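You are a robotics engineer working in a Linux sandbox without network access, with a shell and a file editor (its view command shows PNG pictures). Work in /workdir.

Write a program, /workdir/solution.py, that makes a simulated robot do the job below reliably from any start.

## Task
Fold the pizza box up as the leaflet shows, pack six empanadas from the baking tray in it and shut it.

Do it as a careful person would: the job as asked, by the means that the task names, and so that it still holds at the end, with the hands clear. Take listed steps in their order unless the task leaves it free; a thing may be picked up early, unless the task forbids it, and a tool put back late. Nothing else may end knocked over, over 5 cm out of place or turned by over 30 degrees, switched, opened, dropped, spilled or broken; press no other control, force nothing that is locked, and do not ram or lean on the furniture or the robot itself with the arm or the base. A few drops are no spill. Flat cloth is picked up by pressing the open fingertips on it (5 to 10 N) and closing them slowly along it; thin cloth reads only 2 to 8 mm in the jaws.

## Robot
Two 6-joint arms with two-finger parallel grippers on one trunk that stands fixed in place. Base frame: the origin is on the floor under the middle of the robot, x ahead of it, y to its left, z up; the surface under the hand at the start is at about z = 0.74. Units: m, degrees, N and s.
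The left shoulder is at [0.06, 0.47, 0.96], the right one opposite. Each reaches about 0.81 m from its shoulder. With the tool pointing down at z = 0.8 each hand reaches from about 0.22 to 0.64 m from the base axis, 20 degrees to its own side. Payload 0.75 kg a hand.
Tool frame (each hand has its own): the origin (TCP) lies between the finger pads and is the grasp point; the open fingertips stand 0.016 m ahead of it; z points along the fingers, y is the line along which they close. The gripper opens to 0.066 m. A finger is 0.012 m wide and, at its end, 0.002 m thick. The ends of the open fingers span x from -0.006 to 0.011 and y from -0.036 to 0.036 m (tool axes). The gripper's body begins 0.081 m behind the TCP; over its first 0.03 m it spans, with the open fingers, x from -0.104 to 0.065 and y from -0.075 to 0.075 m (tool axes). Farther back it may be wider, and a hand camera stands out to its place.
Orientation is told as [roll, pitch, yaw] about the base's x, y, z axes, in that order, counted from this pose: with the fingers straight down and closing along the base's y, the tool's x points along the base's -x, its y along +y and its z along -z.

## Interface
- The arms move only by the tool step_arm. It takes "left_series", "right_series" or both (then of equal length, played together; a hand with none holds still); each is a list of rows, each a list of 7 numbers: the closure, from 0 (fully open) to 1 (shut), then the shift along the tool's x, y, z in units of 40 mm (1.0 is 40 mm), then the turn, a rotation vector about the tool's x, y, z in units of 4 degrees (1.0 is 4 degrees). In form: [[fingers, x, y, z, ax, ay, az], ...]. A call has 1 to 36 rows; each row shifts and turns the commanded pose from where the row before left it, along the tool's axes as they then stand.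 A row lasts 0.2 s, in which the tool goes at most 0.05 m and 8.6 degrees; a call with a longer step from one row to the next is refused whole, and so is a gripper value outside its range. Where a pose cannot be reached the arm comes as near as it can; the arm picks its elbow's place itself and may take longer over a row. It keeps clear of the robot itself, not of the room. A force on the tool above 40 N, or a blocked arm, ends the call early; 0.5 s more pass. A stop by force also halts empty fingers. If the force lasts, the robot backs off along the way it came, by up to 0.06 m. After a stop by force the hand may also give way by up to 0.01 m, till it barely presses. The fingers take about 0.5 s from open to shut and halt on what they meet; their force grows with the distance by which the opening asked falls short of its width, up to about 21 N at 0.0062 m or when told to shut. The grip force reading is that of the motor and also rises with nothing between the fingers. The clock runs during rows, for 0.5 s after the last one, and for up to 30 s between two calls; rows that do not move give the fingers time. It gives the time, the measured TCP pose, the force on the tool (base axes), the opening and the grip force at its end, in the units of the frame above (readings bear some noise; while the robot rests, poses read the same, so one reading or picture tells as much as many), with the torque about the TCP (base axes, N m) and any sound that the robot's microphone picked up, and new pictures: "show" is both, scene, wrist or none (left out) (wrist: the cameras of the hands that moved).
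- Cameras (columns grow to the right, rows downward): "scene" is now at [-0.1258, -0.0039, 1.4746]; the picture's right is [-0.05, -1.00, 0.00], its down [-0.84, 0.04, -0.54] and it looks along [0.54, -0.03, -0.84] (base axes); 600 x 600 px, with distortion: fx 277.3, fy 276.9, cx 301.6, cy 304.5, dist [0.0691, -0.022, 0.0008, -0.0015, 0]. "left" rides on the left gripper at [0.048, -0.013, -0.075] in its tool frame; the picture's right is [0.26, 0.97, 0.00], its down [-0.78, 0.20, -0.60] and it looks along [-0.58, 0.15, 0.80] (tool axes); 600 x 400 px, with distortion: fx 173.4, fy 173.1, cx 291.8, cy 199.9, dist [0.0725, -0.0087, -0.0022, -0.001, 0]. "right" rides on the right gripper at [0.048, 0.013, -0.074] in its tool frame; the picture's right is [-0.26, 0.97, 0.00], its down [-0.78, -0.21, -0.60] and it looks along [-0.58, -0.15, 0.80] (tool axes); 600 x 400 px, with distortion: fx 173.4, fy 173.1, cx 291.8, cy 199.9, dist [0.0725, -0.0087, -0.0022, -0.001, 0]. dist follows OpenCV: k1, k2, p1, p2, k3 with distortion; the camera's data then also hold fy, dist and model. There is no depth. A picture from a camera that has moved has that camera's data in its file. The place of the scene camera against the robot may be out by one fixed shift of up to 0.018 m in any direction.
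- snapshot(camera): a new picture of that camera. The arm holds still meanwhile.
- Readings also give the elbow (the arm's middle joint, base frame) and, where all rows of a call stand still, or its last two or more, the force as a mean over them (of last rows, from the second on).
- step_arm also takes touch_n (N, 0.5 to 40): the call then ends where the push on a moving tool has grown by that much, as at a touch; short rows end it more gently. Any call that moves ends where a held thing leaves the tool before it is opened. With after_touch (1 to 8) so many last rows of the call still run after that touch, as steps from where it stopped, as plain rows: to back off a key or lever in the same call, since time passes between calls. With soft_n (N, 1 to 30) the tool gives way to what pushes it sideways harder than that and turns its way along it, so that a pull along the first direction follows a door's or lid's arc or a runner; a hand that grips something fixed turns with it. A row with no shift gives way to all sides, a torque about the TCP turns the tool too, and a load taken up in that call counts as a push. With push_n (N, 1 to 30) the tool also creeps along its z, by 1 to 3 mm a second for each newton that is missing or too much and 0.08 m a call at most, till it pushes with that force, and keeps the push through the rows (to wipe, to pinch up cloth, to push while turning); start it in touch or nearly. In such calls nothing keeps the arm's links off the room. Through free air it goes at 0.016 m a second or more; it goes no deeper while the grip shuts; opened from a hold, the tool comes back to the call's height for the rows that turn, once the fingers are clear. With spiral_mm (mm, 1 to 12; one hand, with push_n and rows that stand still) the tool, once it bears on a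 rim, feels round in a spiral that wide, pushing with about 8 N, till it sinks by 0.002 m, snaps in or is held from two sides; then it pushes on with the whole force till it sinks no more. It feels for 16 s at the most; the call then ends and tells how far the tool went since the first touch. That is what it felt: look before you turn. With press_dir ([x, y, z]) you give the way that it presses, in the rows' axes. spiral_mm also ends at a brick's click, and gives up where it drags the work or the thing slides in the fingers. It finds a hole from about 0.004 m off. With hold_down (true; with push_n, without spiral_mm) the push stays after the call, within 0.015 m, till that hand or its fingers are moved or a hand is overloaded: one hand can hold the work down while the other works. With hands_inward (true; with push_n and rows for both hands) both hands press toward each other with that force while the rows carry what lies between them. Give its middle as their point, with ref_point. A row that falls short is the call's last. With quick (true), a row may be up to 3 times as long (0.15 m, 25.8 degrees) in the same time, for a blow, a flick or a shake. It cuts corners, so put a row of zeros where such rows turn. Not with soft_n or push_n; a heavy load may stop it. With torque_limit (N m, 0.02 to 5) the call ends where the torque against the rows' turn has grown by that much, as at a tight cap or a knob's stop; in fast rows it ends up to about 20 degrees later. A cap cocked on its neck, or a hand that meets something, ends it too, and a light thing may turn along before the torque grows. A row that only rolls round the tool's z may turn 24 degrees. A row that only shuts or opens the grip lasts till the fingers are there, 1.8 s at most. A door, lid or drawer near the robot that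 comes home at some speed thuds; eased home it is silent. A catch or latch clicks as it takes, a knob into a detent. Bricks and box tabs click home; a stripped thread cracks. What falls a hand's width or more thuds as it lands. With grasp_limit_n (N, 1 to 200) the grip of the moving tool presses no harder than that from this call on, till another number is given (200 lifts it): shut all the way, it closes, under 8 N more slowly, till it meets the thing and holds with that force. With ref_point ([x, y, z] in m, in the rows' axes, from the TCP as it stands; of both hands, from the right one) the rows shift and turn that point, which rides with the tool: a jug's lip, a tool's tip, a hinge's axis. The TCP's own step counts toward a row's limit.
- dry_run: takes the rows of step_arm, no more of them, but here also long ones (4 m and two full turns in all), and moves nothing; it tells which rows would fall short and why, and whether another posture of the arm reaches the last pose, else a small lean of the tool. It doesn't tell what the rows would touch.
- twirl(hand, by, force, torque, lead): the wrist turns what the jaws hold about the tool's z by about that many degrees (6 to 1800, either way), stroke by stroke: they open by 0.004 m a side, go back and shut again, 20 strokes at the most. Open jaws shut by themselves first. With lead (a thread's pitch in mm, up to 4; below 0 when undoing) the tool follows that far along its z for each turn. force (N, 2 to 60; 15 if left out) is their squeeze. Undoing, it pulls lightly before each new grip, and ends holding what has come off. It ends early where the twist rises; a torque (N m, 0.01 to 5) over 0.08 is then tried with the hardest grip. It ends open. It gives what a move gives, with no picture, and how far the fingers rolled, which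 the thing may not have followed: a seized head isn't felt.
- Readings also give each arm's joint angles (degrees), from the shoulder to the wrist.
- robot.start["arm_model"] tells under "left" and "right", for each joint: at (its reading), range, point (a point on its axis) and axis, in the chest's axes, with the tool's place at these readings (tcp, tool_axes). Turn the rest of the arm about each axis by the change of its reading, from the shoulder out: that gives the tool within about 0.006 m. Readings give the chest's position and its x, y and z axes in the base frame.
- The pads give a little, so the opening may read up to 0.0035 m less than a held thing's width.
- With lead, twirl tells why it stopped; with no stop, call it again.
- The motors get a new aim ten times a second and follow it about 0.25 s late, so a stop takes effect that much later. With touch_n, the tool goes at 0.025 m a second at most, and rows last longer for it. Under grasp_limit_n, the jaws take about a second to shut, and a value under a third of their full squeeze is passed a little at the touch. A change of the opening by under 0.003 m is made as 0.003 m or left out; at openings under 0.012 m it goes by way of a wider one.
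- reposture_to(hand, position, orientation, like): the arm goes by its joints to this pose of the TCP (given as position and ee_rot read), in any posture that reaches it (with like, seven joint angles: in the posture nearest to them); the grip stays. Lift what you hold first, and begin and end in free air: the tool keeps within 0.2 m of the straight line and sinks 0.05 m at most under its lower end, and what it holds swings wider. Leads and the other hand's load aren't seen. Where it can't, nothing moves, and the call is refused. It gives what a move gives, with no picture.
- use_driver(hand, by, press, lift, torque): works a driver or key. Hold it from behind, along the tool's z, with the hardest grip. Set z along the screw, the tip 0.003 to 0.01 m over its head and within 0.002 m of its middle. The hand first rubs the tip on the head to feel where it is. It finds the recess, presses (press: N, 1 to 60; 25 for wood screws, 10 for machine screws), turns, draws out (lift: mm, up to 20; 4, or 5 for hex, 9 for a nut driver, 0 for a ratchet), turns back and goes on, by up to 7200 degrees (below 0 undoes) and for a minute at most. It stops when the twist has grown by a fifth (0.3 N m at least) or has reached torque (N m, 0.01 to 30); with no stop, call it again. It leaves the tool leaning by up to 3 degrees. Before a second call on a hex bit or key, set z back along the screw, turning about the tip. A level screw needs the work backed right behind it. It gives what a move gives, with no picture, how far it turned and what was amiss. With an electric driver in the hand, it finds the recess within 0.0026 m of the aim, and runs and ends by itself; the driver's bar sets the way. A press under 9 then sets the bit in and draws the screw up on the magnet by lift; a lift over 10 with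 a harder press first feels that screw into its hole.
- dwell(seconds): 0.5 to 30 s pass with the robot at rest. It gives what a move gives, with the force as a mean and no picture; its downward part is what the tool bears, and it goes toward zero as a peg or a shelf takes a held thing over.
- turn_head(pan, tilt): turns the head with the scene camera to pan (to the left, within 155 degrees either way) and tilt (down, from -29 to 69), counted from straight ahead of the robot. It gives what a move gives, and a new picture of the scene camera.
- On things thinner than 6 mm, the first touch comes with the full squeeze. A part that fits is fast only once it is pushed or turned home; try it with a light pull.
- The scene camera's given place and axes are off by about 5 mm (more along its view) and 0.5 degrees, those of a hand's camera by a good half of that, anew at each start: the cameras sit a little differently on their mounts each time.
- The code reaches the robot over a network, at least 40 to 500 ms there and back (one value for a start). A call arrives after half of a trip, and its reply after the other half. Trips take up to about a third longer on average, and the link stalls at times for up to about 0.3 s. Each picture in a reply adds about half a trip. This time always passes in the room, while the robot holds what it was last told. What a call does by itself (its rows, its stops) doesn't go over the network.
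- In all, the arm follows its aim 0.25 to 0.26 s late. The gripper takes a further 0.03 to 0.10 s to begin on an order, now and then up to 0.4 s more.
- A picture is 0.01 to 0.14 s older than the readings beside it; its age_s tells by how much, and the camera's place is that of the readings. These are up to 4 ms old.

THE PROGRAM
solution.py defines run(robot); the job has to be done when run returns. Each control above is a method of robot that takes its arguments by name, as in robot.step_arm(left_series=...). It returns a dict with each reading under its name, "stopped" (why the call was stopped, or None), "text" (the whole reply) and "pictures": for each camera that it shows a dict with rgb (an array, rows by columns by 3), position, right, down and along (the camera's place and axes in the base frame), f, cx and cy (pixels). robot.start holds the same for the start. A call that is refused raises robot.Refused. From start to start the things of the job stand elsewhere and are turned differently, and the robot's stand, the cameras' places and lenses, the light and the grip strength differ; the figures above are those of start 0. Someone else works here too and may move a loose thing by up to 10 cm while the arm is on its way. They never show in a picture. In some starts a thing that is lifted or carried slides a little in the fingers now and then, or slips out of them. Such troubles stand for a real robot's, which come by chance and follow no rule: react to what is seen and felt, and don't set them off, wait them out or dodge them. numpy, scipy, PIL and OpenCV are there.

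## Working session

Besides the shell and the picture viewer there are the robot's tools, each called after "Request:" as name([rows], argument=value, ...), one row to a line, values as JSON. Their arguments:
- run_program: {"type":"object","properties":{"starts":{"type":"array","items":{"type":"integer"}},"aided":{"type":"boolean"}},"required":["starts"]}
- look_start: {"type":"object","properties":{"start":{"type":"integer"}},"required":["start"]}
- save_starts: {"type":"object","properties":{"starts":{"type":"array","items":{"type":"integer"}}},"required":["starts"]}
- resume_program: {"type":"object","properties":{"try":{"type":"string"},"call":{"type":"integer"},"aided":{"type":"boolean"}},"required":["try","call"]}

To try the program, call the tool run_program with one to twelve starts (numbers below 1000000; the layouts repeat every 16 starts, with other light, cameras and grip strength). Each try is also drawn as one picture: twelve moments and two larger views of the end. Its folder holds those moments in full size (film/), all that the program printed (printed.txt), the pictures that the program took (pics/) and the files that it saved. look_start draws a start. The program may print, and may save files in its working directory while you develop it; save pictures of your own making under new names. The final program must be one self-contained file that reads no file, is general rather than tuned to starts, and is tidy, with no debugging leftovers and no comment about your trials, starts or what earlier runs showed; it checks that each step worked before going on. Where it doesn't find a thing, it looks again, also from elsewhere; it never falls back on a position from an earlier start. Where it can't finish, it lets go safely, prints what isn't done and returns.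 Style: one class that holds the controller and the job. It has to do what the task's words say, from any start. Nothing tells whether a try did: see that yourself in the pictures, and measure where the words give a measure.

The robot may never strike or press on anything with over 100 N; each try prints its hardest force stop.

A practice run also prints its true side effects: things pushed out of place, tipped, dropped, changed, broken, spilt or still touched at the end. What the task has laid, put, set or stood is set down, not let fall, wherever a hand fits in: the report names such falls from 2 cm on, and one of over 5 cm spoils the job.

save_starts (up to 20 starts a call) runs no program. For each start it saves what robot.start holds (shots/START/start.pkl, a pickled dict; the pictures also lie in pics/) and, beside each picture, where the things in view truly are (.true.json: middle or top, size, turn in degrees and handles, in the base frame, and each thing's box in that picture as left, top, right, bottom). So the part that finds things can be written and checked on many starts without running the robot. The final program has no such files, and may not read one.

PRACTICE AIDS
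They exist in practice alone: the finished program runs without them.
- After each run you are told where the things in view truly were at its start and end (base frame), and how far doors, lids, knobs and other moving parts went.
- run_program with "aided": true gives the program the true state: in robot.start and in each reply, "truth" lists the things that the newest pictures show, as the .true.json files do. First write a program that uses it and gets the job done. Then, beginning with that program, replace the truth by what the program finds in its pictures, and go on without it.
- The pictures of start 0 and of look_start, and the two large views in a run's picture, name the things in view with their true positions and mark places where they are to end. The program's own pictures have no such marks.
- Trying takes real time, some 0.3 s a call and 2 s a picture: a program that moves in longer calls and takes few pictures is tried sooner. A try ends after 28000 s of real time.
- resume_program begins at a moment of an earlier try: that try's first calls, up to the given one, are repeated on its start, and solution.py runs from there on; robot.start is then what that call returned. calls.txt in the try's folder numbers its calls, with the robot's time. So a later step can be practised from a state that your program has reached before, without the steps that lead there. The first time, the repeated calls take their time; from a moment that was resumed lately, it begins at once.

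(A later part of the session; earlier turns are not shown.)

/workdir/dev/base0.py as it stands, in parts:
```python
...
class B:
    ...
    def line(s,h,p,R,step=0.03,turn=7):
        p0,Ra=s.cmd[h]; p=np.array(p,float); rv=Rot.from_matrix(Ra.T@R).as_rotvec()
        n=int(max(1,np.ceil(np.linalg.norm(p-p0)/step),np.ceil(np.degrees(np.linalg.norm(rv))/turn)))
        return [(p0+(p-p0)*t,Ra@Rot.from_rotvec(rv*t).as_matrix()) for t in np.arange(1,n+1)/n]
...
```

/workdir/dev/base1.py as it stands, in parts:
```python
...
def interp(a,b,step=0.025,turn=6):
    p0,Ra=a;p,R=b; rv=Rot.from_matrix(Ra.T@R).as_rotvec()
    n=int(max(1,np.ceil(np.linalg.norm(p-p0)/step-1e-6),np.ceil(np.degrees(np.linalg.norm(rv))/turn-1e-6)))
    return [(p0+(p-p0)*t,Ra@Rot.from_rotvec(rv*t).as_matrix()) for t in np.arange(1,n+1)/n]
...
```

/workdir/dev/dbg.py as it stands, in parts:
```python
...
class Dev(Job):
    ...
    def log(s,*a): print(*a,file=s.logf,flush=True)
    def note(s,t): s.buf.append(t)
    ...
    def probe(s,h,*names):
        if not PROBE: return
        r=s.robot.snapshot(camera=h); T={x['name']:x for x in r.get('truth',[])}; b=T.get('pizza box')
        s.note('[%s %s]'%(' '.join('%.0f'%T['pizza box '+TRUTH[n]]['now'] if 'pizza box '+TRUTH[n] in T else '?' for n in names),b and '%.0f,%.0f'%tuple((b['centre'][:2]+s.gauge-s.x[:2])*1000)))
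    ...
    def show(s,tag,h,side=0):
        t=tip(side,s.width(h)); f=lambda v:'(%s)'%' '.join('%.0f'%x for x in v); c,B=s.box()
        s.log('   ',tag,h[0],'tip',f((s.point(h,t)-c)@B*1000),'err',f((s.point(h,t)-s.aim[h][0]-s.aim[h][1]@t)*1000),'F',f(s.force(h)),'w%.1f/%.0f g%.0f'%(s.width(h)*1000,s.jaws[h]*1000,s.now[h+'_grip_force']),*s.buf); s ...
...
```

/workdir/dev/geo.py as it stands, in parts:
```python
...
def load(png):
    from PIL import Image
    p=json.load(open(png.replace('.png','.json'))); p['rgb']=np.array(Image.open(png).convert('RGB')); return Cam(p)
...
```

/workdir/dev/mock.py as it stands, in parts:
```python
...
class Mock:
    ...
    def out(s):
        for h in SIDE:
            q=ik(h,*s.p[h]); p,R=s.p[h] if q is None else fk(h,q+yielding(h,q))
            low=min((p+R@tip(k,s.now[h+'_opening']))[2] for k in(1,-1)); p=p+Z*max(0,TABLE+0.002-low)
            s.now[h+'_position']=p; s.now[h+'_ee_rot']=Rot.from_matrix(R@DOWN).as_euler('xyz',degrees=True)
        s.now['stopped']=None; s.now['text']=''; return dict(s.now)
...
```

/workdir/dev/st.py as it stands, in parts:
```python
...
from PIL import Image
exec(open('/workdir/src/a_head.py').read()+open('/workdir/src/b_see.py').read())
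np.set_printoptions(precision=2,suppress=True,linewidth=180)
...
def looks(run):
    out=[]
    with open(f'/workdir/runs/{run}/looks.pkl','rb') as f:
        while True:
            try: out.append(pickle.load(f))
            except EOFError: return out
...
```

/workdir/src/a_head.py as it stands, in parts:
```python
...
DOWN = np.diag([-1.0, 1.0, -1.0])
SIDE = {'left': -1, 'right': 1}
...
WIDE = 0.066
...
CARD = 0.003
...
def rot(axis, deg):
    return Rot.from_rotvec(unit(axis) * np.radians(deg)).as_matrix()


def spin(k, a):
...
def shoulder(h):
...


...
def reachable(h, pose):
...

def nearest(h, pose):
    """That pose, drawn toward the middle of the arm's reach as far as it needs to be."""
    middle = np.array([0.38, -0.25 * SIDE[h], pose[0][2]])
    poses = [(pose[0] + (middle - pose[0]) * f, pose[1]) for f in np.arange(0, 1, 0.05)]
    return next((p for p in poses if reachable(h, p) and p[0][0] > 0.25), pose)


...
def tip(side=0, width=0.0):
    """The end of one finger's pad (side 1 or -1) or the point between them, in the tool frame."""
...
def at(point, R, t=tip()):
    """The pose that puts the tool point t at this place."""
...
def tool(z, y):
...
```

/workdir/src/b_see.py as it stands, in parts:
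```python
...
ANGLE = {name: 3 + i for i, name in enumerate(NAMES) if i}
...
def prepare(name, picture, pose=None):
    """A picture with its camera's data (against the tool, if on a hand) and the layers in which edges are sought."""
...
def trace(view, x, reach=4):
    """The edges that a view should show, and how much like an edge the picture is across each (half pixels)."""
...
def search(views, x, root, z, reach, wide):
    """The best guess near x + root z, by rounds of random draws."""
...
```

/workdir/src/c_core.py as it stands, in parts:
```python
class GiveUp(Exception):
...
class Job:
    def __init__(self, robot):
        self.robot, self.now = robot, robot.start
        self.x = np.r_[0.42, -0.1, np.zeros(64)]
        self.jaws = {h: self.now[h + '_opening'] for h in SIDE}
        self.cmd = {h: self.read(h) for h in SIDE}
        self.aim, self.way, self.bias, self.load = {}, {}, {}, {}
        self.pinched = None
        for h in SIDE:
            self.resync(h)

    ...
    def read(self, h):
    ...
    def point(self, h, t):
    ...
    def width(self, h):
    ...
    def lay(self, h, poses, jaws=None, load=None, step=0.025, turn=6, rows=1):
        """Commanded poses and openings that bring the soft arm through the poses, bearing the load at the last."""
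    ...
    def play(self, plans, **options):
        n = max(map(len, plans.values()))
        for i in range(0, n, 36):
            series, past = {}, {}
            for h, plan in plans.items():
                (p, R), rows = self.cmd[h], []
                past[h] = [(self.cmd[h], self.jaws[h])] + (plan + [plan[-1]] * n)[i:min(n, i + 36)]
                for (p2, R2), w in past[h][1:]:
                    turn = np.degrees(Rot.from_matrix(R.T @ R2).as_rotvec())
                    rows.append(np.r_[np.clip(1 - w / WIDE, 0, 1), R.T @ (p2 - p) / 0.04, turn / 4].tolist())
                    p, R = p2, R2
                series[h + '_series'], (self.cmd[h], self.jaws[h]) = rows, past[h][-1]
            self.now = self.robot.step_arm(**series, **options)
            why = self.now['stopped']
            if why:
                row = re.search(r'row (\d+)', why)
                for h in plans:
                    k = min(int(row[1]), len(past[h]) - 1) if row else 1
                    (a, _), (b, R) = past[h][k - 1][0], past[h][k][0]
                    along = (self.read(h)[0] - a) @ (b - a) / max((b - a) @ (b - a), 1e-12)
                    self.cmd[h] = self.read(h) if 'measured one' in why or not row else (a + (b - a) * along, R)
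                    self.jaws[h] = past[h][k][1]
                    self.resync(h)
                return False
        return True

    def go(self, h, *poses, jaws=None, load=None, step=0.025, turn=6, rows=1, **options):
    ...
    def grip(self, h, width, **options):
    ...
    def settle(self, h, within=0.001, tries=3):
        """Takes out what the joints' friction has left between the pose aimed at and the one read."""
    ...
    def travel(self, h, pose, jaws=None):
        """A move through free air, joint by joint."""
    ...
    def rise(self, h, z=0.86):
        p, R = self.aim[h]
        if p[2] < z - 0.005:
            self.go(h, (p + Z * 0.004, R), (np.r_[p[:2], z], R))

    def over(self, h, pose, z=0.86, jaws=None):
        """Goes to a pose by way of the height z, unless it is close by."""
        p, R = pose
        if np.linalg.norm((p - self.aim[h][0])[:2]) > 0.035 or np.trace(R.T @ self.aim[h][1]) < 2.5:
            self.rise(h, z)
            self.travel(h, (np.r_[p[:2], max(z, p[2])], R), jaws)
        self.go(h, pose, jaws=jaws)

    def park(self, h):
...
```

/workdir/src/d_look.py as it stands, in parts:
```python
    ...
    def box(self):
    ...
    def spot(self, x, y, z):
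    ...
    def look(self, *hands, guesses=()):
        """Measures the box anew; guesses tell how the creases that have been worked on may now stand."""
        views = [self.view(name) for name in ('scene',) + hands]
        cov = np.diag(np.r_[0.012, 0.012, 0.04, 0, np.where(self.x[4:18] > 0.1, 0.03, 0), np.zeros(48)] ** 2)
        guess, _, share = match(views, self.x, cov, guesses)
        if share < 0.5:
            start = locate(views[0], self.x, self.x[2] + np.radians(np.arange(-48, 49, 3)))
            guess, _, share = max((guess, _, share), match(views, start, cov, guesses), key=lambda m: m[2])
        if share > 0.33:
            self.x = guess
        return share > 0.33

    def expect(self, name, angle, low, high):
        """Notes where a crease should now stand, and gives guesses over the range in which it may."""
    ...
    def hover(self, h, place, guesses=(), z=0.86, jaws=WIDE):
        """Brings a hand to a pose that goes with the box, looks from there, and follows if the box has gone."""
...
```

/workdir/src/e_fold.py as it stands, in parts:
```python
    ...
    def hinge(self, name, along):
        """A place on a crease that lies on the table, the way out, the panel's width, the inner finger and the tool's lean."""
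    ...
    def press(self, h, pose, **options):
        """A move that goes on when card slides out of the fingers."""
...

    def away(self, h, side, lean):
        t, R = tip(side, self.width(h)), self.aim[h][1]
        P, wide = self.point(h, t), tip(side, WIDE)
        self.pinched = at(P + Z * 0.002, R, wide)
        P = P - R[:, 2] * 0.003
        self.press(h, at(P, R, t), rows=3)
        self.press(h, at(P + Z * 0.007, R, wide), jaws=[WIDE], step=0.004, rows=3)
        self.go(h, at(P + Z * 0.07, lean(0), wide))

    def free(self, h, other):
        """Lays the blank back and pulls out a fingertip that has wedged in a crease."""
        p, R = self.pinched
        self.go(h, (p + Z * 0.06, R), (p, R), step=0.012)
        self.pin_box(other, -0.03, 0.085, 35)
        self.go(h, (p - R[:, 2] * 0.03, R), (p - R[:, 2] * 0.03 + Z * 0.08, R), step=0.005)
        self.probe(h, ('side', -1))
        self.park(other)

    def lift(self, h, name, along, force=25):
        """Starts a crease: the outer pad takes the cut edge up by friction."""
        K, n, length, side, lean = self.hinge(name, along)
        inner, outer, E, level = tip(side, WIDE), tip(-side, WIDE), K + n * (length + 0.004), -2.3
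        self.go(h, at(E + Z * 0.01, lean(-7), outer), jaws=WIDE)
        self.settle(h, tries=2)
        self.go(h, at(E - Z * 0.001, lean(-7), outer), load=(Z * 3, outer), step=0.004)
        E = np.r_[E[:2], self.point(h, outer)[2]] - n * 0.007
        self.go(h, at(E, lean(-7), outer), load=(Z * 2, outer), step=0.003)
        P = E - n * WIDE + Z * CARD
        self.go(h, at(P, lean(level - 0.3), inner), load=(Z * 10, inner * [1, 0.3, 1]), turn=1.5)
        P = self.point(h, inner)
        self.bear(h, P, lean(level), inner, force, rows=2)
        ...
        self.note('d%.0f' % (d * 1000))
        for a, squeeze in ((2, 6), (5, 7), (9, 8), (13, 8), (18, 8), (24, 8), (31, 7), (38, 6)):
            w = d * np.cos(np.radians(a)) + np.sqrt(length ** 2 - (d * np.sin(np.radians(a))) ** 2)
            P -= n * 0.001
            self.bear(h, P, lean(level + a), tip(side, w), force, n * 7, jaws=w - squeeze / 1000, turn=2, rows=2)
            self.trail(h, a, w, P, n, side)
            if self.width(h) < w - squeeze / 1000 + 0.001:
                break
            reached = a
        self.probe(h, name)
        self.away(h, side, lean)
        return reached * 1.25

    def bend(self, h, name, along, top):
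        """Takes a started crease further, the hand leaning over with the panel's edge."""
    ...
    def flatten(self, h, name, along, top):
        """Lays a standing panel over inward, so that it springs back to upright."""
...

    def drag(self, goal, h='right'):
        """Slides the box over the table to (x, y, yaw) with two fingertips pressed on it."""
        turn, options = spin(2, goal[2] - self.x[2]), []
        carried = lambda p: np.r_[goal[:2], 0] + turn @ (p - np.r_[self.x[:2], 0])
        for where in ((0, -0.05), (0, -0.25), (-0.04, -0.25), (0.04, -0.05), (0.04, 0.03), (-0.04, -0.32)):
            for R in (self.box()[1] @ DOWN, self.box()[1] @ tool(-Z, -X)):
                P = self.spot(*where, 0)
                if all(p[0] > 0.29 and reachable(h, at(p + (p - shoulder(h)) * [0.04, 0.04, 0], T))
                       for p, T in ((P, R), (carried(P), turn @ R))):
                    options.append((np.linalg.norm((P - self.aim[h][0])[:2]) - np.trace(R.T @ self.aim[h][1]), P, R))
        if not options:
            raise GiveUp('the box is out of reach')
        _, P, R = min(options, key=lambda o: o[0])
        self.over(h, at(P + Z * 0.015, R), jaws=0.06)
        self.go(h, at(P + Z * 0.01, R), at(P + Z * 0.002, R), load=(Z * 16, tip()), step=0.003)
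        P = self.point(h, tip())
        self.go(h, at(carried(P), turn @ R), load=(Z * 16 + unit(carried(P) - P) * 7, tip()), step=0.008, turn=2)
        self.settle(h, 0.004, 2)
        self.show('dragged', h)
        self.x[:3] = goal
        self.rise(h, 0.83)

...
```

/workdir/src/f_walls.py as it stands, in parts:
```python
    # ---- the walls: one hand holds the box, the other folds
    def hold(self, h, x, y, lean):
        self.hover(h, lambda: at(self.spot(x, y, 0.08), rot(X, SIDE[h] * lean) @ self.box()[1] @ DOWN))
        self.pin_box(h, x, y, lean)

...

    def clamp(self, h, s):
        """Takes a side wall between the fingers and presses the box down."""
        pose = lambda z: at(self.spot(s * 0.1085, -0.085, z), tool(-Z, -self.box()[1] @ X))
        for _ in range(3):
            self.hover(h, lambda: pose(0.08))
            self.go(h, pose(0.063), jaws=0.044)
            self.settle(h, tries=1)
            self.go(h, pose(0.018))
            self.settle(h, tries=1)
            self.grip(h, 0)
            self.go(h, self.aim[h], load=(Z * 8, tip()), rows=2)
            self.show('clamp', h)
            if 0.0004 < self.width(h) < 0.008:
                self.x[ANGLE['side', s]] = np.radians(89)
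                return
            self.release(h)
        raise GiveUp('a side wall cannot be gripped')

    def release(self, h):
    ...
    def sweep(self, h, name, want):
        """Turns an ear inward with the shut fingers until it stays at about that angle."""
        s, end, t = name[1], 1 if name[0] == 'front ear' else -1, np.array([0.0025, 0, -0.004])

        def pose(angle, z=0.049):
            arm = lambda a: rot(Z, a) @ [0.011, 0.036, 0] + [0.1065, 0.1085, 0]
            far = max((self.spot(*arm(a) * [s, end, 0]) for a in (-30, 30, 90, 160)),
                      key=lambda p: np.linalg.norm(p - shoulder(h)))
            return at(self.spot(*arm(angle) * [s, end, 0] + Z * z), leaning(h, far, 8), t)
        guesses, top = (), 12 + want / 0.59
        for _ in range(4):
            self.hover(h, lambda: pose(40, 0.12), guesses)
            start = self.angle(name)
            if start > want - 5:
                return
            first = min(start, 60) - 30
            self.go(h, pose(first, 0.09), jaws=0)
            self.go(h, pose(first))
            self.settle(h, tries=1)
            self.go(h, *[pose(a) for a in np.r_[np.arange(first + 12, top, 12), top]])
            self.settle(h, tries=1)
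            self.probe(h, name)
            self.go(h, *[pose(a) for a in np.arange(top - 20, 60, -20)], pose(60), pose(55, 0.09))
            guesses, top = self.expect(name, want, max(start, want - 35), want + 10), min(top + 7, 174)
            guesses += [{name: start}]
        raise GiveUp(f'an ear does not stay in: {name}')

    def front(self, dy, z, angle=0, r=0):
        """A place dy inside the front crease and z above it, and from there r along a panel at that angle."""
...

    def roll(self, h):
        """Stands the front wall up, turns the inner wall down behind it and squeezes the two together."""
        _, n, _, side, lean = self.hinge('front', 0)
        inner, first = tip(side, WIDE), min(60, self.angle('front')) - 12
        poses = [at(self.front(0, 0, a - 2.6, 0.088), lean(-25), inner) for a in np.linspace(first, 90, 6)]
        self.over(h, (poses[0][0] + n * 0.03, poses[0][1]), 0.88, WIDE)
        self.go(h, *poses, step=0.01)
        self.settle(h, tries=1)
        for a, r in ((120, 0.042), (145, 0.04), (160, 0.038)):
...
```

```bash
cd /workdir/runs; for s in 35 42 44; do echo "#### $s"; grep survey 078_start$s/log.txt; awk '/^== 2/,/^== 4/' 078_start$s/log.txt | cut -c1-330;  done; grep survey 078_start34/log.txt; ls 078_start34/pics | grep png | awk -F_ '$1>560 && $1<640' | tr '\n' ' '; grep -E " (6[4-9][0-9])\.[0-9] s snap" 078_start34/calls.txt
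```

```text
#### 35
survey [ 6.8 -2. ] [ 0.2 -0.5  0.3 -1.  -2.5 -0.9] [-2.2 -0.3 -0.1  4.5 -0.2  1.7] [-2.   1.  -6.9] [ 1.   1.6 -3.1] [  2.4  -2.4 -15.6] 1.2
== 2 t=824.9
L44 t835 r0.72 (369 -110 -1.3) e(-1 -1 -0) top=6[10] inner=5[-1] be+=-0[-25]
    hold r tip (-19 -29 3) err (0 0 -0) F (-8 -8 21) w0.0/0 g24
L45 t846 l0.71 (371 -107 -1.3) e(-1 1 -0) top=6[10] inner=5[-1] be+=-0[-25]
    under l tip (-13 213 1) err (8 10 -0) F (-7 10 7) w65.5/66 g0
    [76 1,-1]
L46 t861 l0.64 (371 -107 -1.3) e(-0 -0 -0) front=38[36] top=6[12] inner=5[1] be+=-0[-25]
   
== 3 t=861.3
    squeezed l tip (-16 106 16) err (4 -2 12) F (9 -13 0) w8.2/2 g25 36,61:w-1/F9 26,57:w1/F8 20,54:w3/F9 20,51:w2/F16 [64 29 0,0] 30,49:w1/F12 42,47:w-0/F8 48,41:w-2/F8 [64 41 0,0] 46,31:w-1/F6 42,23:w-1/F7 36,17:w-3/F2 >>['slip'] 31,11:w-2/F-4 >>['slip'] 29,3:w-2/F8 [95 64 0,-3]
    down l tip (-16 105 15) err (0 -0 12) F (-9 13 18) w8.6/2 g26 [71 109 2,-5]
L47 t934 l0.63 (375 -115 -2.2) e(-0 1 -0) front=90[90] top=80[79] inner=100[100] s-=83[89] be+=-0[-25]
    seat l tip (-0 108 52) err (0 1 0) F (9 -16 28) w49.5/50 g0 >>['heard: click, click']
    [89 90 0,-1]
== 4 t=948.6
#### 42
survey [-1.2 -2.2] [ 0.4  0.2  0.1 -1.6 -1.1  1.9] [-0.3 -0.4  0.5  0.   0.3 -1.6] [0.1 2.6 0.6] [-1.   0.7  3.8] [ -4.8   0.  -19.1] -0.5
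== 2 t=706.1
L28 t717 r0.72 (375 -114 -0.1) e(-0 -1 -0) top=5[10] inner=6[-1] be+=0[-12]
    hold r tip (-20 -29 4) err (0 0 -0) F (1 -2 18) w0.0/0 g22
L29 t730 l0.74 (375 -111 -0.2) e(0 1 -0) top=5[10] inner=6[-1] be+=0[-12]
    under l tip (-14 214 1) err (6 11 0) F (-4 8 4) w65.9/66 g0
    [75 -0,-1]
L30 t748 l0.66 (375 -111 -0.1) e(1 1 -0) front=39[36] top=5[12] inner=6[1] be+=0[-12]
   
== 3 t=748.0
    squeezed l tip (-18 107 9) err (2 -1 4) F (11 -17 -9) w8.3/2 g27 36,61:w-0/F9 26,57:w1/F8 20,54:w1/F9 20,51:w1/F16 [68 11 -1,-1] 30,49:w-1/F12 42,47:w-2/F9 48,41:w-1/F8 [78 20 -1,-1] 46,31:w-1/F6 42,23:w0/F6 >>['slip'] 36,17:w1/F1 31,11:w-2/F6 29,3:w-2/F6 [97 60 -1,-0]
    down l tip (-19 109 3) err (-1 2 -0) F (-2 2 7) w8.3/2 g27 [71 110 1,-0]
L31 t828 l0.65 (376 -109 -0.1) e(-0 3 -0) front=92[90] top=77[77] inner=97[102] s-=81[89] be+=0[-12]
    seat l tip (1 108 52) err (-0 0 -1) F (-0 1 35) w49.3/50 g0 >>['heard: click, click']
    [88 91 0,-3]
== 4 t=845.7
#### 44
survey [-1.9  6.9] [ 3.  -0.7  1.1 -4.7  2.6 -2.3] [-0.1 -0.1 -0.3  3.  -0.2  1.4] [-0.8  0.2 -1.5] [-3.1 -0.3  2.3] [ -3.7  -2.1 -17.9] 1.5
== 2 t=603.9
L26 t614 r0.68 (364 -114 -0.5) e(-1 -2 1) top=7[2] inner=7[12] be+=-0[-10] be-=0[-7]
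    hold r tip (-20 -30 2) err (0 -0 -0) F (-7 -7 20) w0.0/0 g21
L27 t627 l0.63 (364 -113 -0.4) e(-1 -1 1) inner=7[12] be+=-0[-10] be-=0[-7]
    under l tip (-14 215 0) err (6 12 0) F (-8 15 15) w65.9/66 g0
    [74 1,2]
L28 t644 l0.58 (365 -112 -0.5) e(-0 -1 1) front=38[36] inner=7[14] be+=-0[-10] be-=0[-7]
   
== 3 t=644.0
    squeezed l tip (-19 104 12) err (1 -3 7) F (8 -15 -6) w8.4/2 g20 36,61:w-1/F7 26,57:w1/F6 20,54:w2/F9 20,51:w2/F15 [62 42 1,1] 30,49:w-2/F8 42,47:w-1/F7 48,41:w-3/F5 [67 43 1,1] 46,31:w0/F5 42,23:w-2/F7 36,17:w-1/F3 >>['slip'] 31,11:w-1/F0 >>['slip'] 29,3:w-1/F8 [90 65 3,1] >>['slip'] >>['slip']
    down l tip (-18 103 10) err (1 -1 7) F (2 -5 15) w8.4/2 g20 [71 110 6,-2]
L29 t722 l0.61 (372 -118 -1.1) e(-0 1 1) front=91[90] top=79[75] inner=99[104] s+=84[88] s-=84[88] be+=-0[-10] be-=0[-7]
    seat l tip (-1 108 52) err (-0 -0 0) F (-3 6 21) w50.0/50 g0 >>['heard: click, click']
    [81 98 0,-1]
== 4 t=738.1
survey [-1.5  2.9] [-0.7  0.5 -0.1  3.1  0.6  2.8] [ 0.   0.  -0.5  1.   0.9  0. ] [-4.2  1.  -0.5] [ 1.   0.3 -0.6] [-11.2   0.5 -19. ] 0.7
569_left.png 571_scene.png 572_left.png 584_left.png 588_left.png 594_left.png 603_left.png 615_scene.png 616_left.png 625_left.png 629_scene.png 630_left.png 637_scene.png 638_right.png 551 657.4 s snapshot
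555 662.0 s snapshot
561 668.7 s snapshot
569 680.4 s snapshot
581 698.7 s snapshot
582 698.8 s snapshot
```

```bash
cd /workdir/runs/078_start34; python3 -c "
from PIL import Image
a=[Image.open('pics/%s_left.png'%n) for n in ('584','588','594','616')]
W=Image.new('RGB',(1200,800))
for i,m in enumerate(a): W.paste(m,((i%2)*600,(i//2)*400))
W.save('/workdir/pics/a.png')"; ls pics | grep -E "^(584|588)"
```

```text
584_left.json
584_left.png
588_left.json
588_left.png
```

View /workdir/pics/a.png

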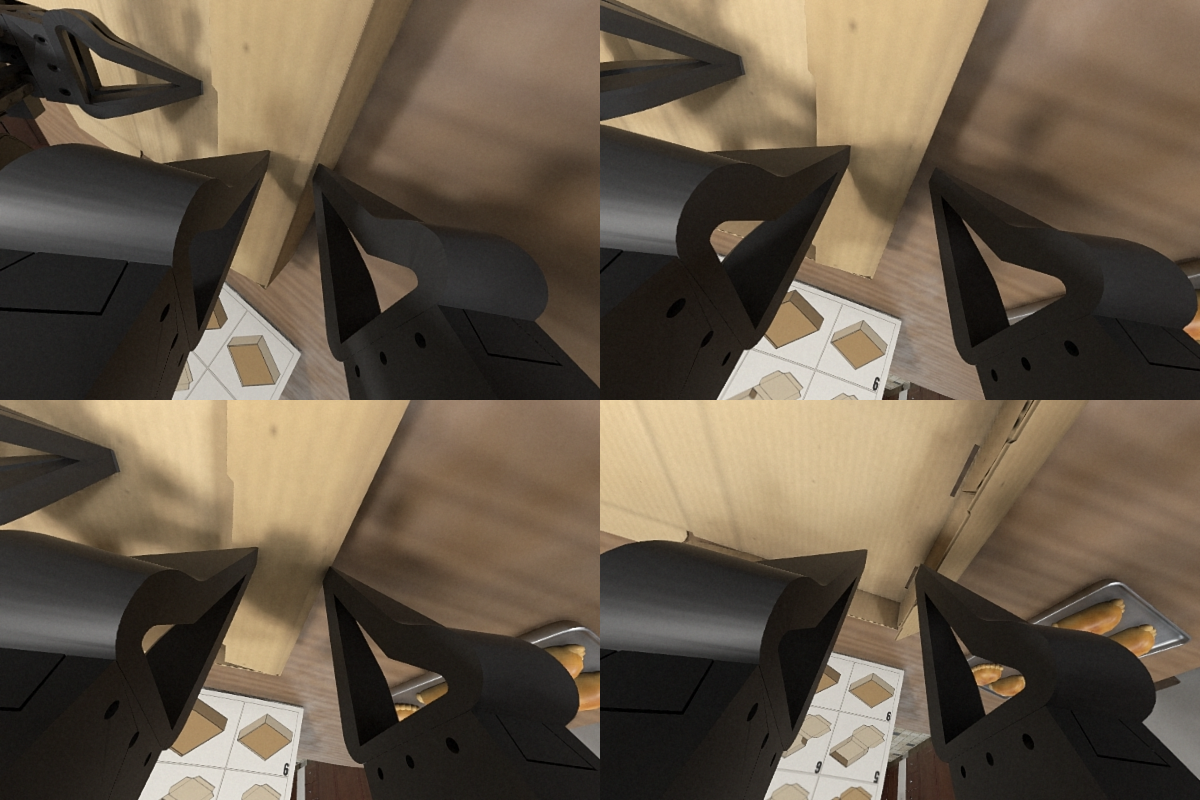

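```bash
cd /workdir/runs; for s in 34 35 42 44; do echo "#### $s"; awk '/^== 0/,/^== 2/' 078_start$s/log.txt | grep -v dragged | grep -E -o "(14[0-9]:[^ ]* \[[0-9]+)|(s[+-]=[0-9]+\[[0-9][0-9]\])|(fe[+-]=[0-9]+\[[0-9-]+\])" | uniq | tr '\n' ' '; echo;  done; echo; for s in 32 34 35 39 42 44; do echo "## $s"; python3 - <<E
import re
L=open('078_start$s/log.txt').read().split('\n'); out=[]
for i,l in enumerate(L):
    m=re.search(r'\bd(\d+) ',l)
    if m and ':' in l:
        nm=re.search(r'(s[+-]|w[+-]|flap|top)=\d+\[(-?\d+)\]( |$)',' '.join(x for x in L[i+1].split() if x[:2] in('s+','s-','w+','w-') or x[:4] in('flap',))+' ')
        last=re.findall(r' (\d+):-?\d+/',l)[-1]
        out.append('%s:%s%s>%s'%(nm[1] if nm else 'top',last,'F' if 'FORCE' in l else '',nm[2] if nm else ''))
print(*out)
E
done
```

```text
#### 34
s-=9[10] s-=24[25] s-=46[46] 148:-2/5/18,11/7,z4.2 [137 s-=77[76] 148:-2/3/21,1/6,z4.4 [142 s-=82[82] s+=14[16] s+=29[30] s+=61[58] 148:-1/8/18,1/-1,z3.6 [145 s+=80[81] s+=80[79] s+=79[79] fe+=84[86] fe-=82[82] fe-=89[88] 
#### 35
s-=19[23] s-=37[38] 148:-4/0/25,14/11,z4.7 [135 s-=75[74] 148:-2/3/23,12/8,z5.0 [141 s-=81[82] s+=21[22] s+=41[39] 148:-2/0/14,5/3,z5.1 [127 s+=76[76] 148:-3/0/20,-1/2,z4.7 [145 s+=85[85] fe+=0[-25] fe+=90[90] fe-=87[87] 
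#### 42
s-=16[16] s-=29[33] 148:-3/1/17,9/8,z4.9 [135 s-=76[77] 148:-1/6/10,-6/2,z6.2 [139 s-=81[81] s+=12[12] s+=28[28] s+=49[50] 148:-2/7/13,8/4,z6.1 [138 s+=80[80] 148:-1/8/26,-0/1,z3.9 [148 s+=80[86] s+=85[85] fe+=87[90] fe-=89[90] 
#### 44
s-=17[17] s-=39[33] s-=38[33] 148:-2/3/22,10/8,z3.7 [137 s-=78[79] 148:-2/3/23,8/6,z4.0 [144 s-=84[84] s+=20[21] s+=41[40] 148:0/15/23,2/2,z3.0 [142 s+=81[82] 148:-2/7/16,8/1,z4.2 [146 s+=86[86] fe+=92[90] fe-=89[89] 

## 32
s-:5F>1 s-:9F>0 s-:5F>1 s-:38>22
## 34
top:9F> top:9F> s-:18>2 s-:9F>4 s-:5F>4 s-:31F>10 s+:38>16 top:38> s+:13F>74 s+:5F>74 s+:38F>74 s+:24>74 flap:38F>25
## 35
s-:5F>1 s-:13F>0 s-:38>23 s+:24F>2 s+:38>22 top:38> w-:9>0 w-:9>0 w-:5F>1 w-:38>29 w+:13F>0 w+:13>0 w+:13>0 w+:13>0 w+:38>23 flap:2F>1 flap:38>27
## 39
s-:5F>0 s-:9F>0 s-:38>18
## 42
s-:2F>1 s-:2F>1 s-:38F>16 s+:31>12 top:38> s+:5F>89 s+:38>89 w+:31>16 flap:31>22
## 44
s-:38F>17 s+:38>21 top:38> s+:9F>89 s+:2F>89 s+:18F>89 s+:5F>89 s+:38>89 w+:13>0 w+:18>6 w+:5F>8 w+:38>33 flap:9F>1 flap:9F>1 flap:38F>27
```

```bash
cd /workdir; python3 - <<'E'
import pickle,glob,numpy as np
for d in sorted(glob.glob('runs/078*')):
    f=open(d+'/looks.pkl','rb'); last=None; out=[]
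    while 1:
        try: L=pickle.load(f)
        except EOFError: break
        t=L['seen'].get('baking tray')
        if t and (last is None or np.linalg.norm(np.array(t['centre'])-last)>0.002): last=np.array(t['centre']); out.append((round(t['t']),t['centre'],t['yaw']))
    print(d,out)
E
sed -n 1,12p runs/078_start42/printed.txt | cut -c1-200; cat dev/mock.py | head -70
```

```text
runs/078_start32 [(91, [0.5, 0.292, 0.746], -75.0)]
runs/078_start34 [(87, [0.505, 0.281, 0.746], -104.0)]
runs/078_start35 [(98, [0.419, 0.282, 0.746], 85.0)]
runs/078_start39 [(107, [0.408, 0.253, 0.746], 78.0)]
runs/078_start42 [(107, [0.375, 0.244, 0.746], 92.0), (828, [0.375, 0.231, 0.746], 93.0)]
runs/078_start44 [(103, [0.447, 0.279, 0.746], 92.0), (1608, [0.447, 0.277, 0.746], 92.0)]
import glob,sys,pickle,traceback,os
exec(''.join(open(f).read() for f in sorted(glob.glob('/workdir/src/[a-y]_*.py'))))
class Refused(Exception): pass
class Mock:
    Refused=Refused
    def __init__(s,st):
        s.start=pickle.load(open(f'/workdir/shots/{st}/start.pkl','rb')); s.now=dict(s.start); s.rows=0; s.calls=0; s.bad={}
        s.p={h:(np.array(s.now[h+'_position']),Rot.from_euler('xyz',s.now[h+'_ee_rot'],degrees=True).as_matrix()@DOWN) for h in SIDE}
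    def out(s):
        for h in SIDE:
            q=ik(h,*s.p[h]); p,R=s.p[h] if q is None else fk(h,q+yielding(h,q))
            low=min((p+R@tip(k,s.now[h+'_opening']))[2] for k in(1,-1)); p=p+Z*max(0,TABLE+0.002-low)
            s.now[h+'_position']=p; s.now[h+'_ee_rot']=Rot.from_matrix(R@DOWN).as_euler('xyz',degrees=True)
        s.now['stopped']=None; s.now['text']=''; return dict(s.now)
    def flag(s,what):
        st=[f.name for f in traceback.extract_stack() if f.name not in('<module>','step_arm','play','go','flag','<lambda>')]
        s.bad.setdefault('>'.join(st)+' '+what[0],what[1:])
    def step_arm(s,**k):
        s.calls+=1
        for h in SIDE:
            for r in k.get(h+'_series',[]):
                p,R=s.p[h]; r=np.array(r); assert np.linalg.norm(r[1:4])*0.04<=0.05 and np.linalg.norm(r[4:])*4<=8.6
                s.p[h]=p+R@r[1:4]*0.04,R@Rot.from_rotvec(np.radians(r[4:]*4)).as_matrix(); s.rows+=1
                s.now[h+'_opening']=max((1-r[0])*WIDE,s.floor())
                if not reachable(h,s.p[h]): q=ik(h,*s.p[h]); s.flag((h+' reach',s.p[h][0].round(3),None if q is None else np.degrees(q).round()))
                body=lambda h:s.p[h][0]-s.p[h][1][:,2]*0.11
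                d=np.linalg.norm(body('left')-body('right'))
                if d<0.17: s.flag(('near',round(d,3)))
        return s.out()
    def floor(s):
        names=[f.name for f in traceback.extract_stack()]
        return 0.035 if {'take','put'}&set(names) else 0.002
    def turn_head(s,**k): pass
    def dwell(s,**k): return s.out()
class M(Job):
    def note(s,*a): pass
    show=probe=trail=spotted=note
    def look(s,*h,guesses=()): s.n+=1+len(h); return True
    def view(s,name): s.n+=1; return name
    def survey(s):
        for h in SIDE: s.park(h)
    def lift(s,*a,**k): Job.lift(s,*a,**k); return 56
def pastries(view,x):
    T=json.load(open(f'/workdir/shots/{ST}/pics/000_scene.true.json'))['things']
    E=[(np.r_[t['centre'][:2],TABLE],rot(Z,t['yaw'])@X) for t in T if t['name']=='empanada']
    return [e for i,e in enumerate(E) if i not in GONE]
import json
for ST in map(int,sys.argv[1:]):
    r=Mock(ST); j=M(r); j.n=0; GONE=set(); j.x[:2]=0.43,-0.1
    def put(*a):
        ok=Job.put(j,*a); return ok
    take=j.take
    def take2(h,place,*a):
        f=take(h,place,*a); T=json.load(open(f'/workdir/shots/{ST}/pics/000_scene.true.json'))['things']
        GONE.add(int(np.argmin([np.linalg.norm(t['centre'][:2]-place[:2]) for t in T if t['name']=='empanada']))); return f
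    j.take=take2
    for what,step in j.steps():
        try: step()
        except GiveUp as e: print(ST,'GIVEUP',what,e,[f.name+':%d'%f.lineno for f in traceback.extract_tb(e.__traceback__)][1:])
    print(ST,'calls',r.calls,'rows',r.rows,'pics',j.n)
    for k,v in r.bad.items(): print('  ',k,*v)
```

```bash
cd /workdir; cat > dev/t8.py <<'E'
import glob,sys,pickle
exec(''.join(open(f).read() for f in sorted(glob.glob('/workdir/src/[ab]_*.py'))))
def load(run):
    f=open(glob.glob('/workdir/runs/%s*/looks.pkl'%run)[0],'rb'); Ls=[]
    while 1:
        try: Ls.append(pickle.load(f))
        except EOFError: return Ls
def views(L): return [prepare(v['name'],dict(v['pic'],rgb=cv2.imdecode(v['pic']['rgb'],-1)),v['pose']) for v in L['views']]
if __name__=='__main__':
    from PIL import Image
    rows=[]
    for run,k in (('078_start42',66),('078_start42',67),('078_start44',75),('078_start44',76)):
        L=load(run)[k]; row=[]
        for v in views(L):
            im=v['rgb'] if v['name']!='scene' else cv2.resize(v['rgb'][230:360,180:375],(600,400),interpolation=cv2.INTER_CUBIC)
            row.append(cv2.resize(im,(450,300)))
        rows.append(np.hstack(row))
    Image.fromarray(np.vstack([np.hstack(rows[:2])[:,:1800],np.hstack(rows[2:])])).save('/workdir/pics/a.png')
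E
python3 dev/t8.py
```

```text
(no output)
```

View /workdir/pics/a.png

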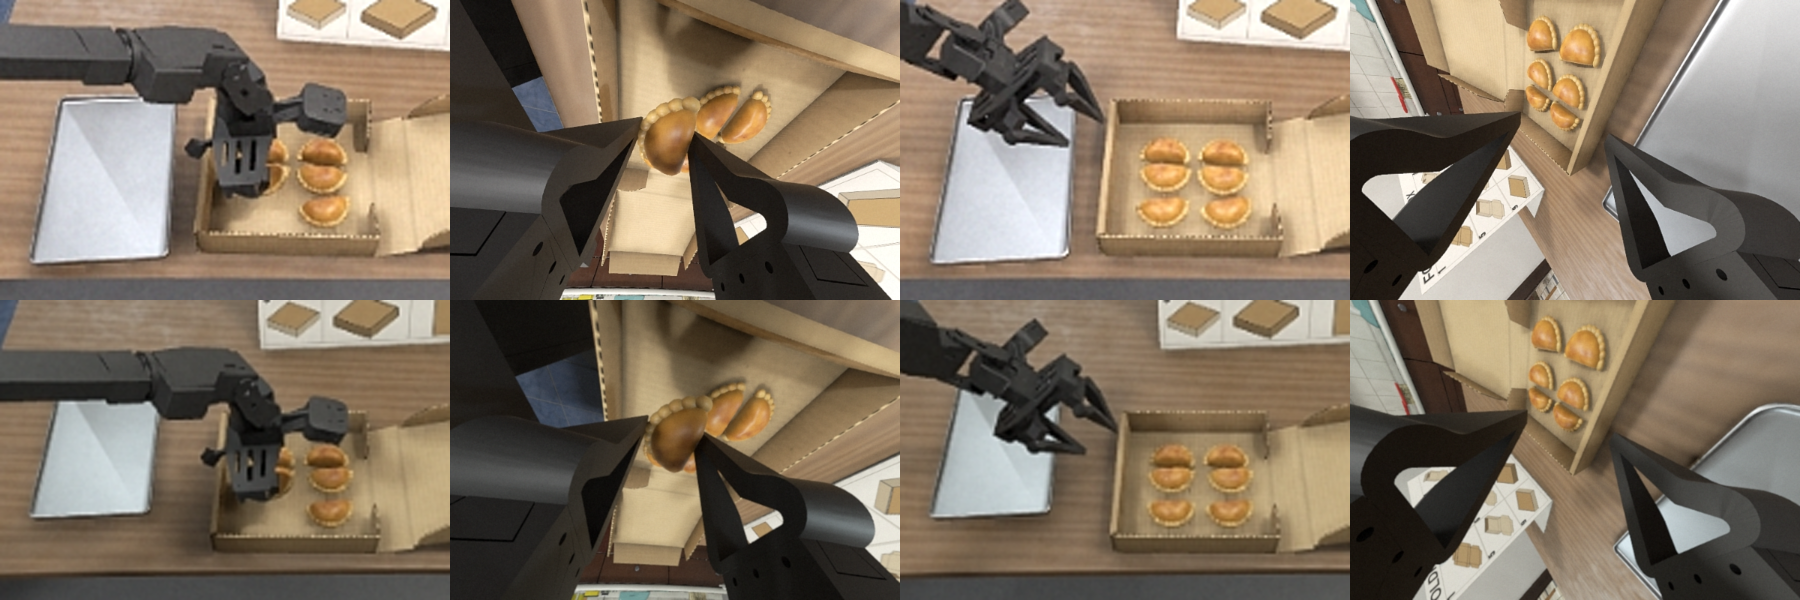

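```bash
cd /workdir; cp -r src bak_078; python3 - <<'E'
import re
def sub(f,a,b,n=1):
    s=open('src/'+f).read(); assert a in s,(f,a); open('src/'+f,'w').write(s.replace(a,b) if n==0 else s.replace(a,b,n))
def between(f,a,b,new):
    s=open('src/'+f).read(); i=s.index(a); j=s.index(b,i) if b else len(s); open('src/'+f,'w').write(s[:i]+new+s[j:])
# core
sub('c_core.py',"        self.pinched = None\n","        self.pinched = self.taken = None\n        self.clicks = 0\n")
sub('c_core.py',"            why = self.now['stopped']\n","            self.clicks += sum(line.count('click') for line in self.now['text'].split('\\n') if 'heard' in line)\n            why = self.now['stopped']\n")
sub('c_core.py',"            self.go(h, (p + Z * 0.004, R), (np.r_[p[:2], z], R))","            self.go(h, (p + Z * 0.004, R), nearest(h, (np.r_[p[:2], z], R)))")
sub('c_core.py',"            self.travel(h, (np.r_[p[:2], max(z, p[2])], R), jaws)","            self.travel(h, nearest(h, (np.r_[p[:2], max(z, p[2])], R)), jaws)")
sub('a_head.py',"""    middle = np.array([0.38, -0.25 * SIDE[h], pose[0][2]])
    poses = [(pose[0] + (middle - pose[0]) * f, pose[1]) for f in np.arange(0, 1, 0.05)]
    return next((p for p in poses if reachable(h, p) and p[0][0] > 0.25), pose)""","""    middle = np.array([0.38, -0.25 * SIDE[h], pose[0][2]])
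    poses = ((pose[0] + (middle - pose[0]) * f, pose[1]) for f in np.arange(0, 1, 0.025))
    return next((p for p in poses if reachable(h, p) and p[0][0] > 0.22), pose)""")
sub('d_look.py',"np.where(self.x[4:18] > 0.1, 0.03, 0)","np.where(abs(self.x[4:18]) > 0.1, 0.03, 0)")
# fold
between('e_fold.py',"    def away(","    def lift(",'''    def away(self, h, side, lean):
        """Lets the panel go, and stands the hand up before it leaves the card, in which a leaning fingertip can catch."""
        t, wide, R = tip(side, self.width(h)), tip(side, WIDE), self.aim[h][1]
        P = self.point(h, t)
        self.press(h, at(P, R, t), load=(Z * 7, t), rows=2)
        self.press(h, at(P, R, wide), load=(Z * 6, wide), jaws=[WIDE], step=0.004, rows=3)
        self.press(h, at(P, lean(-1), wide), load=(Z * 8, wide), turn=4)
        self.pinched = P, lean(-1), wide
        self.go(h, at(P + Z * 0.07, lean(0), wide))

    def free(self, h):
        """Rocks the fingertip where it last stood, in case the blank still clings to it."""
        P, R, t = self.pinched
        self.go(h, at(P + Z * 0.06, R, t), at(P, R, t), step=0.012)
        for a in (15, -15, 0):
            self.press(h, at(P, rot(R[:, 1], a) @ R, t), load=(Z * 10, t), turn=4)
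        self.rise(h, 0.83)

''')
sub('e_fold.py',"def lift(self, h, name, along, force=25):","def lift(self, h, name, along):")
sub('e_fold.py',"        inner, outer, E, level = tip(side, WIDE), tip(-side, WIDE), K + n * (length + 0.004), -2.3\n","        inner, outer, E, level, force = tip(side, WIDE), tip(-side, WIDE), K + n * (length + 0.004), -2.3, 22\n")
sub('e_fold.py',"            reached = a\n","            reached, force = a, min(28, force + np.clip(35.5 - np.linalg.norm(self.force(h)), -2, 2))\n")
between('e_fold.py',"    def drag(",None,'''    def drag(self, home, where):
        """Slides the box till its point `where` is at home, with fingertips pressed on it; to turn it takes both hands."""
        start, helper = self.spot(*where, 0), (0, 0.15 if self.angle('front') < 5 else 0.05, 35)
        shift, turn = np.r_[home + where - start[:2], 0], -self.x[2]

        def carried(pose, part=1):
            T = spin(2, turn * part)
            return start + shift * part + T @ (pose[0] - start), T @ pose[1]

        def fits(h, pose):
            return all(p[0] > 0.29 and reachable(h, (p + (p - shoulder(h)) * [0.03, 0.03, 0], R))
                       for p, R in (pose, carried(pose)))
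        if abs(turn) < 0.06 or not fits('left', self.pinning('left', *helper, 0)):
            turn = 0
        places = [(0, -0.25), (-0.04, -0.25), (-0.04, -0.32), (0.05, -0.2), (0, -0.05), (0.04, -0.05), (0.04, 0.03)]
        poses = [at(self.spot(*place, 0), self.box()[1] @ R) for place in places[:4 if turn else 7]
                 for R in (DOWN, tool(-Z, -X))]
        poses, (p0, R0) = [pose for pose in poses if fits('right', pose)], self.aim['right']
        if not poses:
            raise GiveUp('the box is out of reach')
        p, R = min(poses, key=lambda pose: np.linalg.norm(pose[0] - p0) - np.trace(pose[1].T @ R0))
        self.over('right', (p + Z * 0.015, R), jaws=0.06)
        self.go('right', (p + Z * 0.01, R), (p + Z * 0.002, R), load=(Z * 16, tip()), step=0.003)
        if turn:
            self.pin_box('left', *helper)
        begin = {h: at(self.point(h, tip()), self.aim[h][1]) for h in ('right', 'left')[:1 + bool(turn)]}
        moves = {h: carried(pose)[0] - pose[0] for h, pose in begin.items()}
        parts = np.linspace(0, 1, int(max(map(np.linalg.norm, moves.values())) / 0.008) + 3)[1:]
        self.play({h: self.lay(h, [carried(pose, part) for part in parts],
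                               load=(Z * 16 + moves[h] * 7 / (np.linalg.norm(moves[h]) + 0.002), tip()))
                   for h, pose in begin.items()})
        for h in begin:
            self.settle(h, 0.004, 2)
            self.show('dragged', h)
        self.x[:2], self.x[2] = carried(self.box())[0][:2], self.x[2] + turn
        self.rise('right', 0.83)
        if turn:
            self.park('left')

    def astray(self, home, where, slack=0):
        off = self.spot(*where, 0)[:2] - where - home
        return abs(self.x[2]) > 0.085 or (abs(off - slack / 2) > np.abs(slack) / 2 + np.array([0.012, 0.015])).any()

    def bring(self, x, y):
        home, where = np.array([x, y]), np.zeros(2)
        for _ in range(6):
            if not self.astray(home, where):
                return
            self.drag(home, where)
            self.look('right')
        raise GiveUp('the box does not slide into place')

    def crease(self, name, along, want, home):
        """Folds a panel up until it stays at about that angle by itself."""
        parts, (c, B) = ('top', 'inner') if name == 'top' else (name,), self.box()
        where, home = ((self.hinge(name, along)[0] - c) @ B)[:2], np.array(home)

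        def above():
            K, n, length, side, lean = self.hinge(name, along)
            return at(K + n * (length * np.cos(self.x[ANGLE[name]]) - 0.04) + Z * 0.08, lean(0))
        h, guesses, top, folds = 'right', (), 12 + want / 0.61, 0
        for _ in range(40):
            self.over(h, nearest(h, above()), jaws=WIDE)
            if not self.look(h, guesses=guesses):
                if guesses:
                    self.free(h)
                self.hover(h, above, guesses)
            start, guesses = sum(map(self.angle, parts)), ()
            if start > want - (3 if want < 70 else 4 * folds - 3):
                return
            if self.astray(home, where, -0.05 * self.hinge(name, along)[1][:2]):
                self.drag(home, where)
                continue
            if start < 8:
                most = self.lift(h, name, along)
            elif start < 72 or name[0] != 'wing':
                most = self.bend(h, name, along, 160 if name[0] == 'side' else min(top, 149))
                folds += most > 140 and name[0] == 'side'
            else:
                most, top, folds = self.flatten(h, name, along, min(top + 13, 172)), top + 4, folds + 1
            if folds and name[0] == 'side':
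                self.x[[ANGLE[ear, name[1]] for ear in ('front ear', 'back ear')]] = np.radians(-10)
            angle = max(start, 0.59 * (min(most, 148 if name[0] == 'side' else 180) - 12 * len(parts)))
            for part in parts:
                guesses = self.expect(part, *np.array([angle, max(0, start - 5), min(105, angle + 15)]) / len(parts))
            guesses = [dict.fromkeys(parts, *guess.values()) for guess in guesses]
        raise GiveUp(f'a crease does not fold: {name}')
''')
# walls
between('f_walls.py',"    def hold(","    def clamp(",'''    def pinning(self, h, x, y, lean, z):
        return at(self.spot(x, y, z), rot(X, SIDE[h] * lean) @ self.box()[1] @ DOWN)

    def hold(self, h, x, y, lean):
        self.hover(h, lambda: self.pinning(h, x, y, lean, 0.08))
        self.pin_box(h, x, y, lean)

    def pin_box(self, h, x, y, lean):
        """Presses the box on the table with the shut fingers, leaning away from the other hand."""
        self.over(h, self.pinning(h, x, y, lean, 0.02), jaws=0)
        self.settle(h, tries=1)
        self.go(h, self.pinning(h, x, y, lean, 0.003), load=(Z * 4, tip()), step=0.006)
        self.go(h, at(self.point(h, tip()), self.aim[h][1]), load=(Z * 15, tip()), rows=3)
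        self.show('hold', h)

''')
sub('f_walls.py',"        guesses, top = (), 12 + want / 0.59\n","        guesses, top = [{name: a} for a in (self.angle(name), -40, -30, -20, -10, 0)], 12 + want / 0.59\n")
sub('f_walls.py',"first = min(start, 60) - 30","first = min(start, 60) - 27")
between('f_walls.py',"    def roll(",None,'''    def stand(self, h):
        """Pushes the front wall upright and turns what rises above it inward."""
        _, n, _, side, lean = self.hinge('front', 0)
        inner, fold = tip(side, WIDE), self.angle('top') + self.angle('inner')
        if fold > 60:
            self.over(h, at(self.front(0.008, 0.073), lean(-30), inner), 0.88, WIDE)
            self.go(h, at(self.front(0.053, 0.073), lean(-30), inner), step=0.005)
            return
        angles = np.linspace(min(60, self.angle('front')) - 12, 90, 6)
        widths = np.interp(angles, [35, 75], [0.012, WIDE])
        poses = [at(self.front(0, 0, a - 2.6, 0.088), lean(-25), tip(side, w)) for a, w in zip(angles, widths)]
        self.over(h, (poses[0][0] + n * 0.02, poses[0][1]), 0.88, widths[0])
        self.go(h, *poses, jaws=widths, step=0.01)
        self.settle(h, tries=1)
        for a, r in ((120, 0.042), (145, 0.04), (160, 0.038)):
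            self.go(h, at(self.front(0, 0.049, a - 3, r), lean(-30), inner), step=0.005,
                    load=(rot(np.cross(n, Z), a - 90) @ n * 0.25 / r, inner))

    def wrap(self, h, path):
        """Leads the inner fingertip along a path (mm inward, mm up, lean, force), the outer one backing the front wall.

        Tells whether the card has let it get there."""
        _, n, _, side, lean = self.hinge('front', 0)
        for dy, z, a, force in path:
            w, P = (dy / 1000 + CARD / 2) / np.cos(np.radians(a)), self.front(dy / 1000, z / 1000)
            self.press(h, at(P, lean(a), tip(side, w)), jaws=[w - 0.001], rows=4, load=(Z * force + n, tip(side, w)))
            self.note('%d,%d:w%.0f/F%.0f/z%.0f' % (dy, z, (self.width(h) - w) * 1000, self.force(h)[2], (self.point(h, tip(side, self.width(h))) - P)[2] * 1000))
        self.probe(h, 'top', 'inner', ('side', 1), ('side', -1), ('front ear', 1), ('front ear', -1))
        return self.point(h, tip(side, self.width(h)))[2] < P[2] + 0.005

    def roll(self, h, other):
        """Turns the inner wall down behind the front wall and squeezes the two together; tells whether it has them."""
        n, s = self.hinge('front', 0)[1], min((1, -1), key=lambda s: self.angle(('side', s)))
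        back = [(36, 61, -30, 0)]
        for attempt in range(5):
            if self.wrap(h, [(36, 61, -30, 7), (26, 57, -30, 10), (20, 54, -30, 12), (20, 51, -30, 13), (30, 49, -25, 9),
                             (42, 47, -20, 7), (48, 41, -12, 6)]):
                break
            # The ear of a side wall that leans outward stands proud and props the inner wall.
            self.x[[ANGLE[k] for k in ('front', 'top', 'inner')]] = np.radians([91, 66, 14])
            (self.release if attempt else self.rise)(other)
            self.clamp(other, s * (-1) ** attempt)
            self.wrap(h, back)
        else:
            self.rise(h)
            self.release(other)
            return False
        self.wrap(h, [(46, 31, -5, 6), (42, 23, 0, 7), (36, 17, 0, 9), (31, 11, 0, 12), (29, 3, 0, 14)])
        p, R = self.aim[h]
        self.go(h, (p, R), rows=3, load=(Z * 2, tip()))
        for w in (0.024, 0.018, 0.012, 0.006, 0.002, 0.002):
            self.press(h, (p + n * (0.03 - np.clip(self.width(h), 0.009, w + 0.008)) / 2, R), jaws=[w], rows=5, load=(Z, tip()))
        self.show('squeezed', h)
        doubled = 0.006 < self.width(h) < 0.012
        if doubled:
            p = at(np.r_[self.point(h, tip())[:2], self.front(0, 0.002)[2]], R)[0]
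            for force in (22, 14):
                self.go(h, (p, R), load=(Z * force, tip()), rows=3)
            self.show('down', h)
            for w in (0.005, 0.008, 0.011, 0.014, 0.018):
                self.press(h, (p, R), jaws=[w], load=(Z * 14, tip()), rows=5)
        self.grip(h, 0.03)
        self.rise(h)
        (self.release if attempt else self.rise)(other)
        return doubled

    def seat(self, h, x):
        """Presses on the front wall's top, so that the inner wall's tabs go home."""
        pose = lambda z: at(self.spot(x, 0.1065, z), tool(-Z, self.box()[1] @ X))
        self.over(h, pose(0.068), jaws=0.05)
        self.settle(h, tries=2)
        self.go(h, pose(0.053), load=(Z * 5, tip()), step=0.005)
        P = self.point(h, tip())
        for force in (12, 20, 28):
            self.go(h, at(P - Z * 0.001, self.aim[h][1]), load=(Z * force, tip()), rows=3)
        self.show('seat', h)
        self.probe(h, 'top', 'inner')
        self.rise(h)
''')
sub('f_walls.py',"        back = [(36, 61, -30, 0)]\n","")
sub('f_walls.py',"self.wrap(h, back)","self.wrap(h, [(36, 61, -30, 0)])")
E
grep -n "heard" -r runs/078_start42/log.txt | head -2 | cut -c1-200; grep -n "def from_above" -A8 src/b_see.py | head -3
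```

```text
71:    seat l tip (1 108 52) err (-0 0 -1) F (-0 1 35) w49.3/50 g0 >>['heard: click, click']
246:def from_above(view, x, image, z, cell):
247-    """The picture as laid on a level plane; rows run along the base's x, columns along its y."""
248-    u, v = np.meshgrid(np.arange(*AREA[0], cell), np.arange(*AREA[1], cell), indexing='ij')
```

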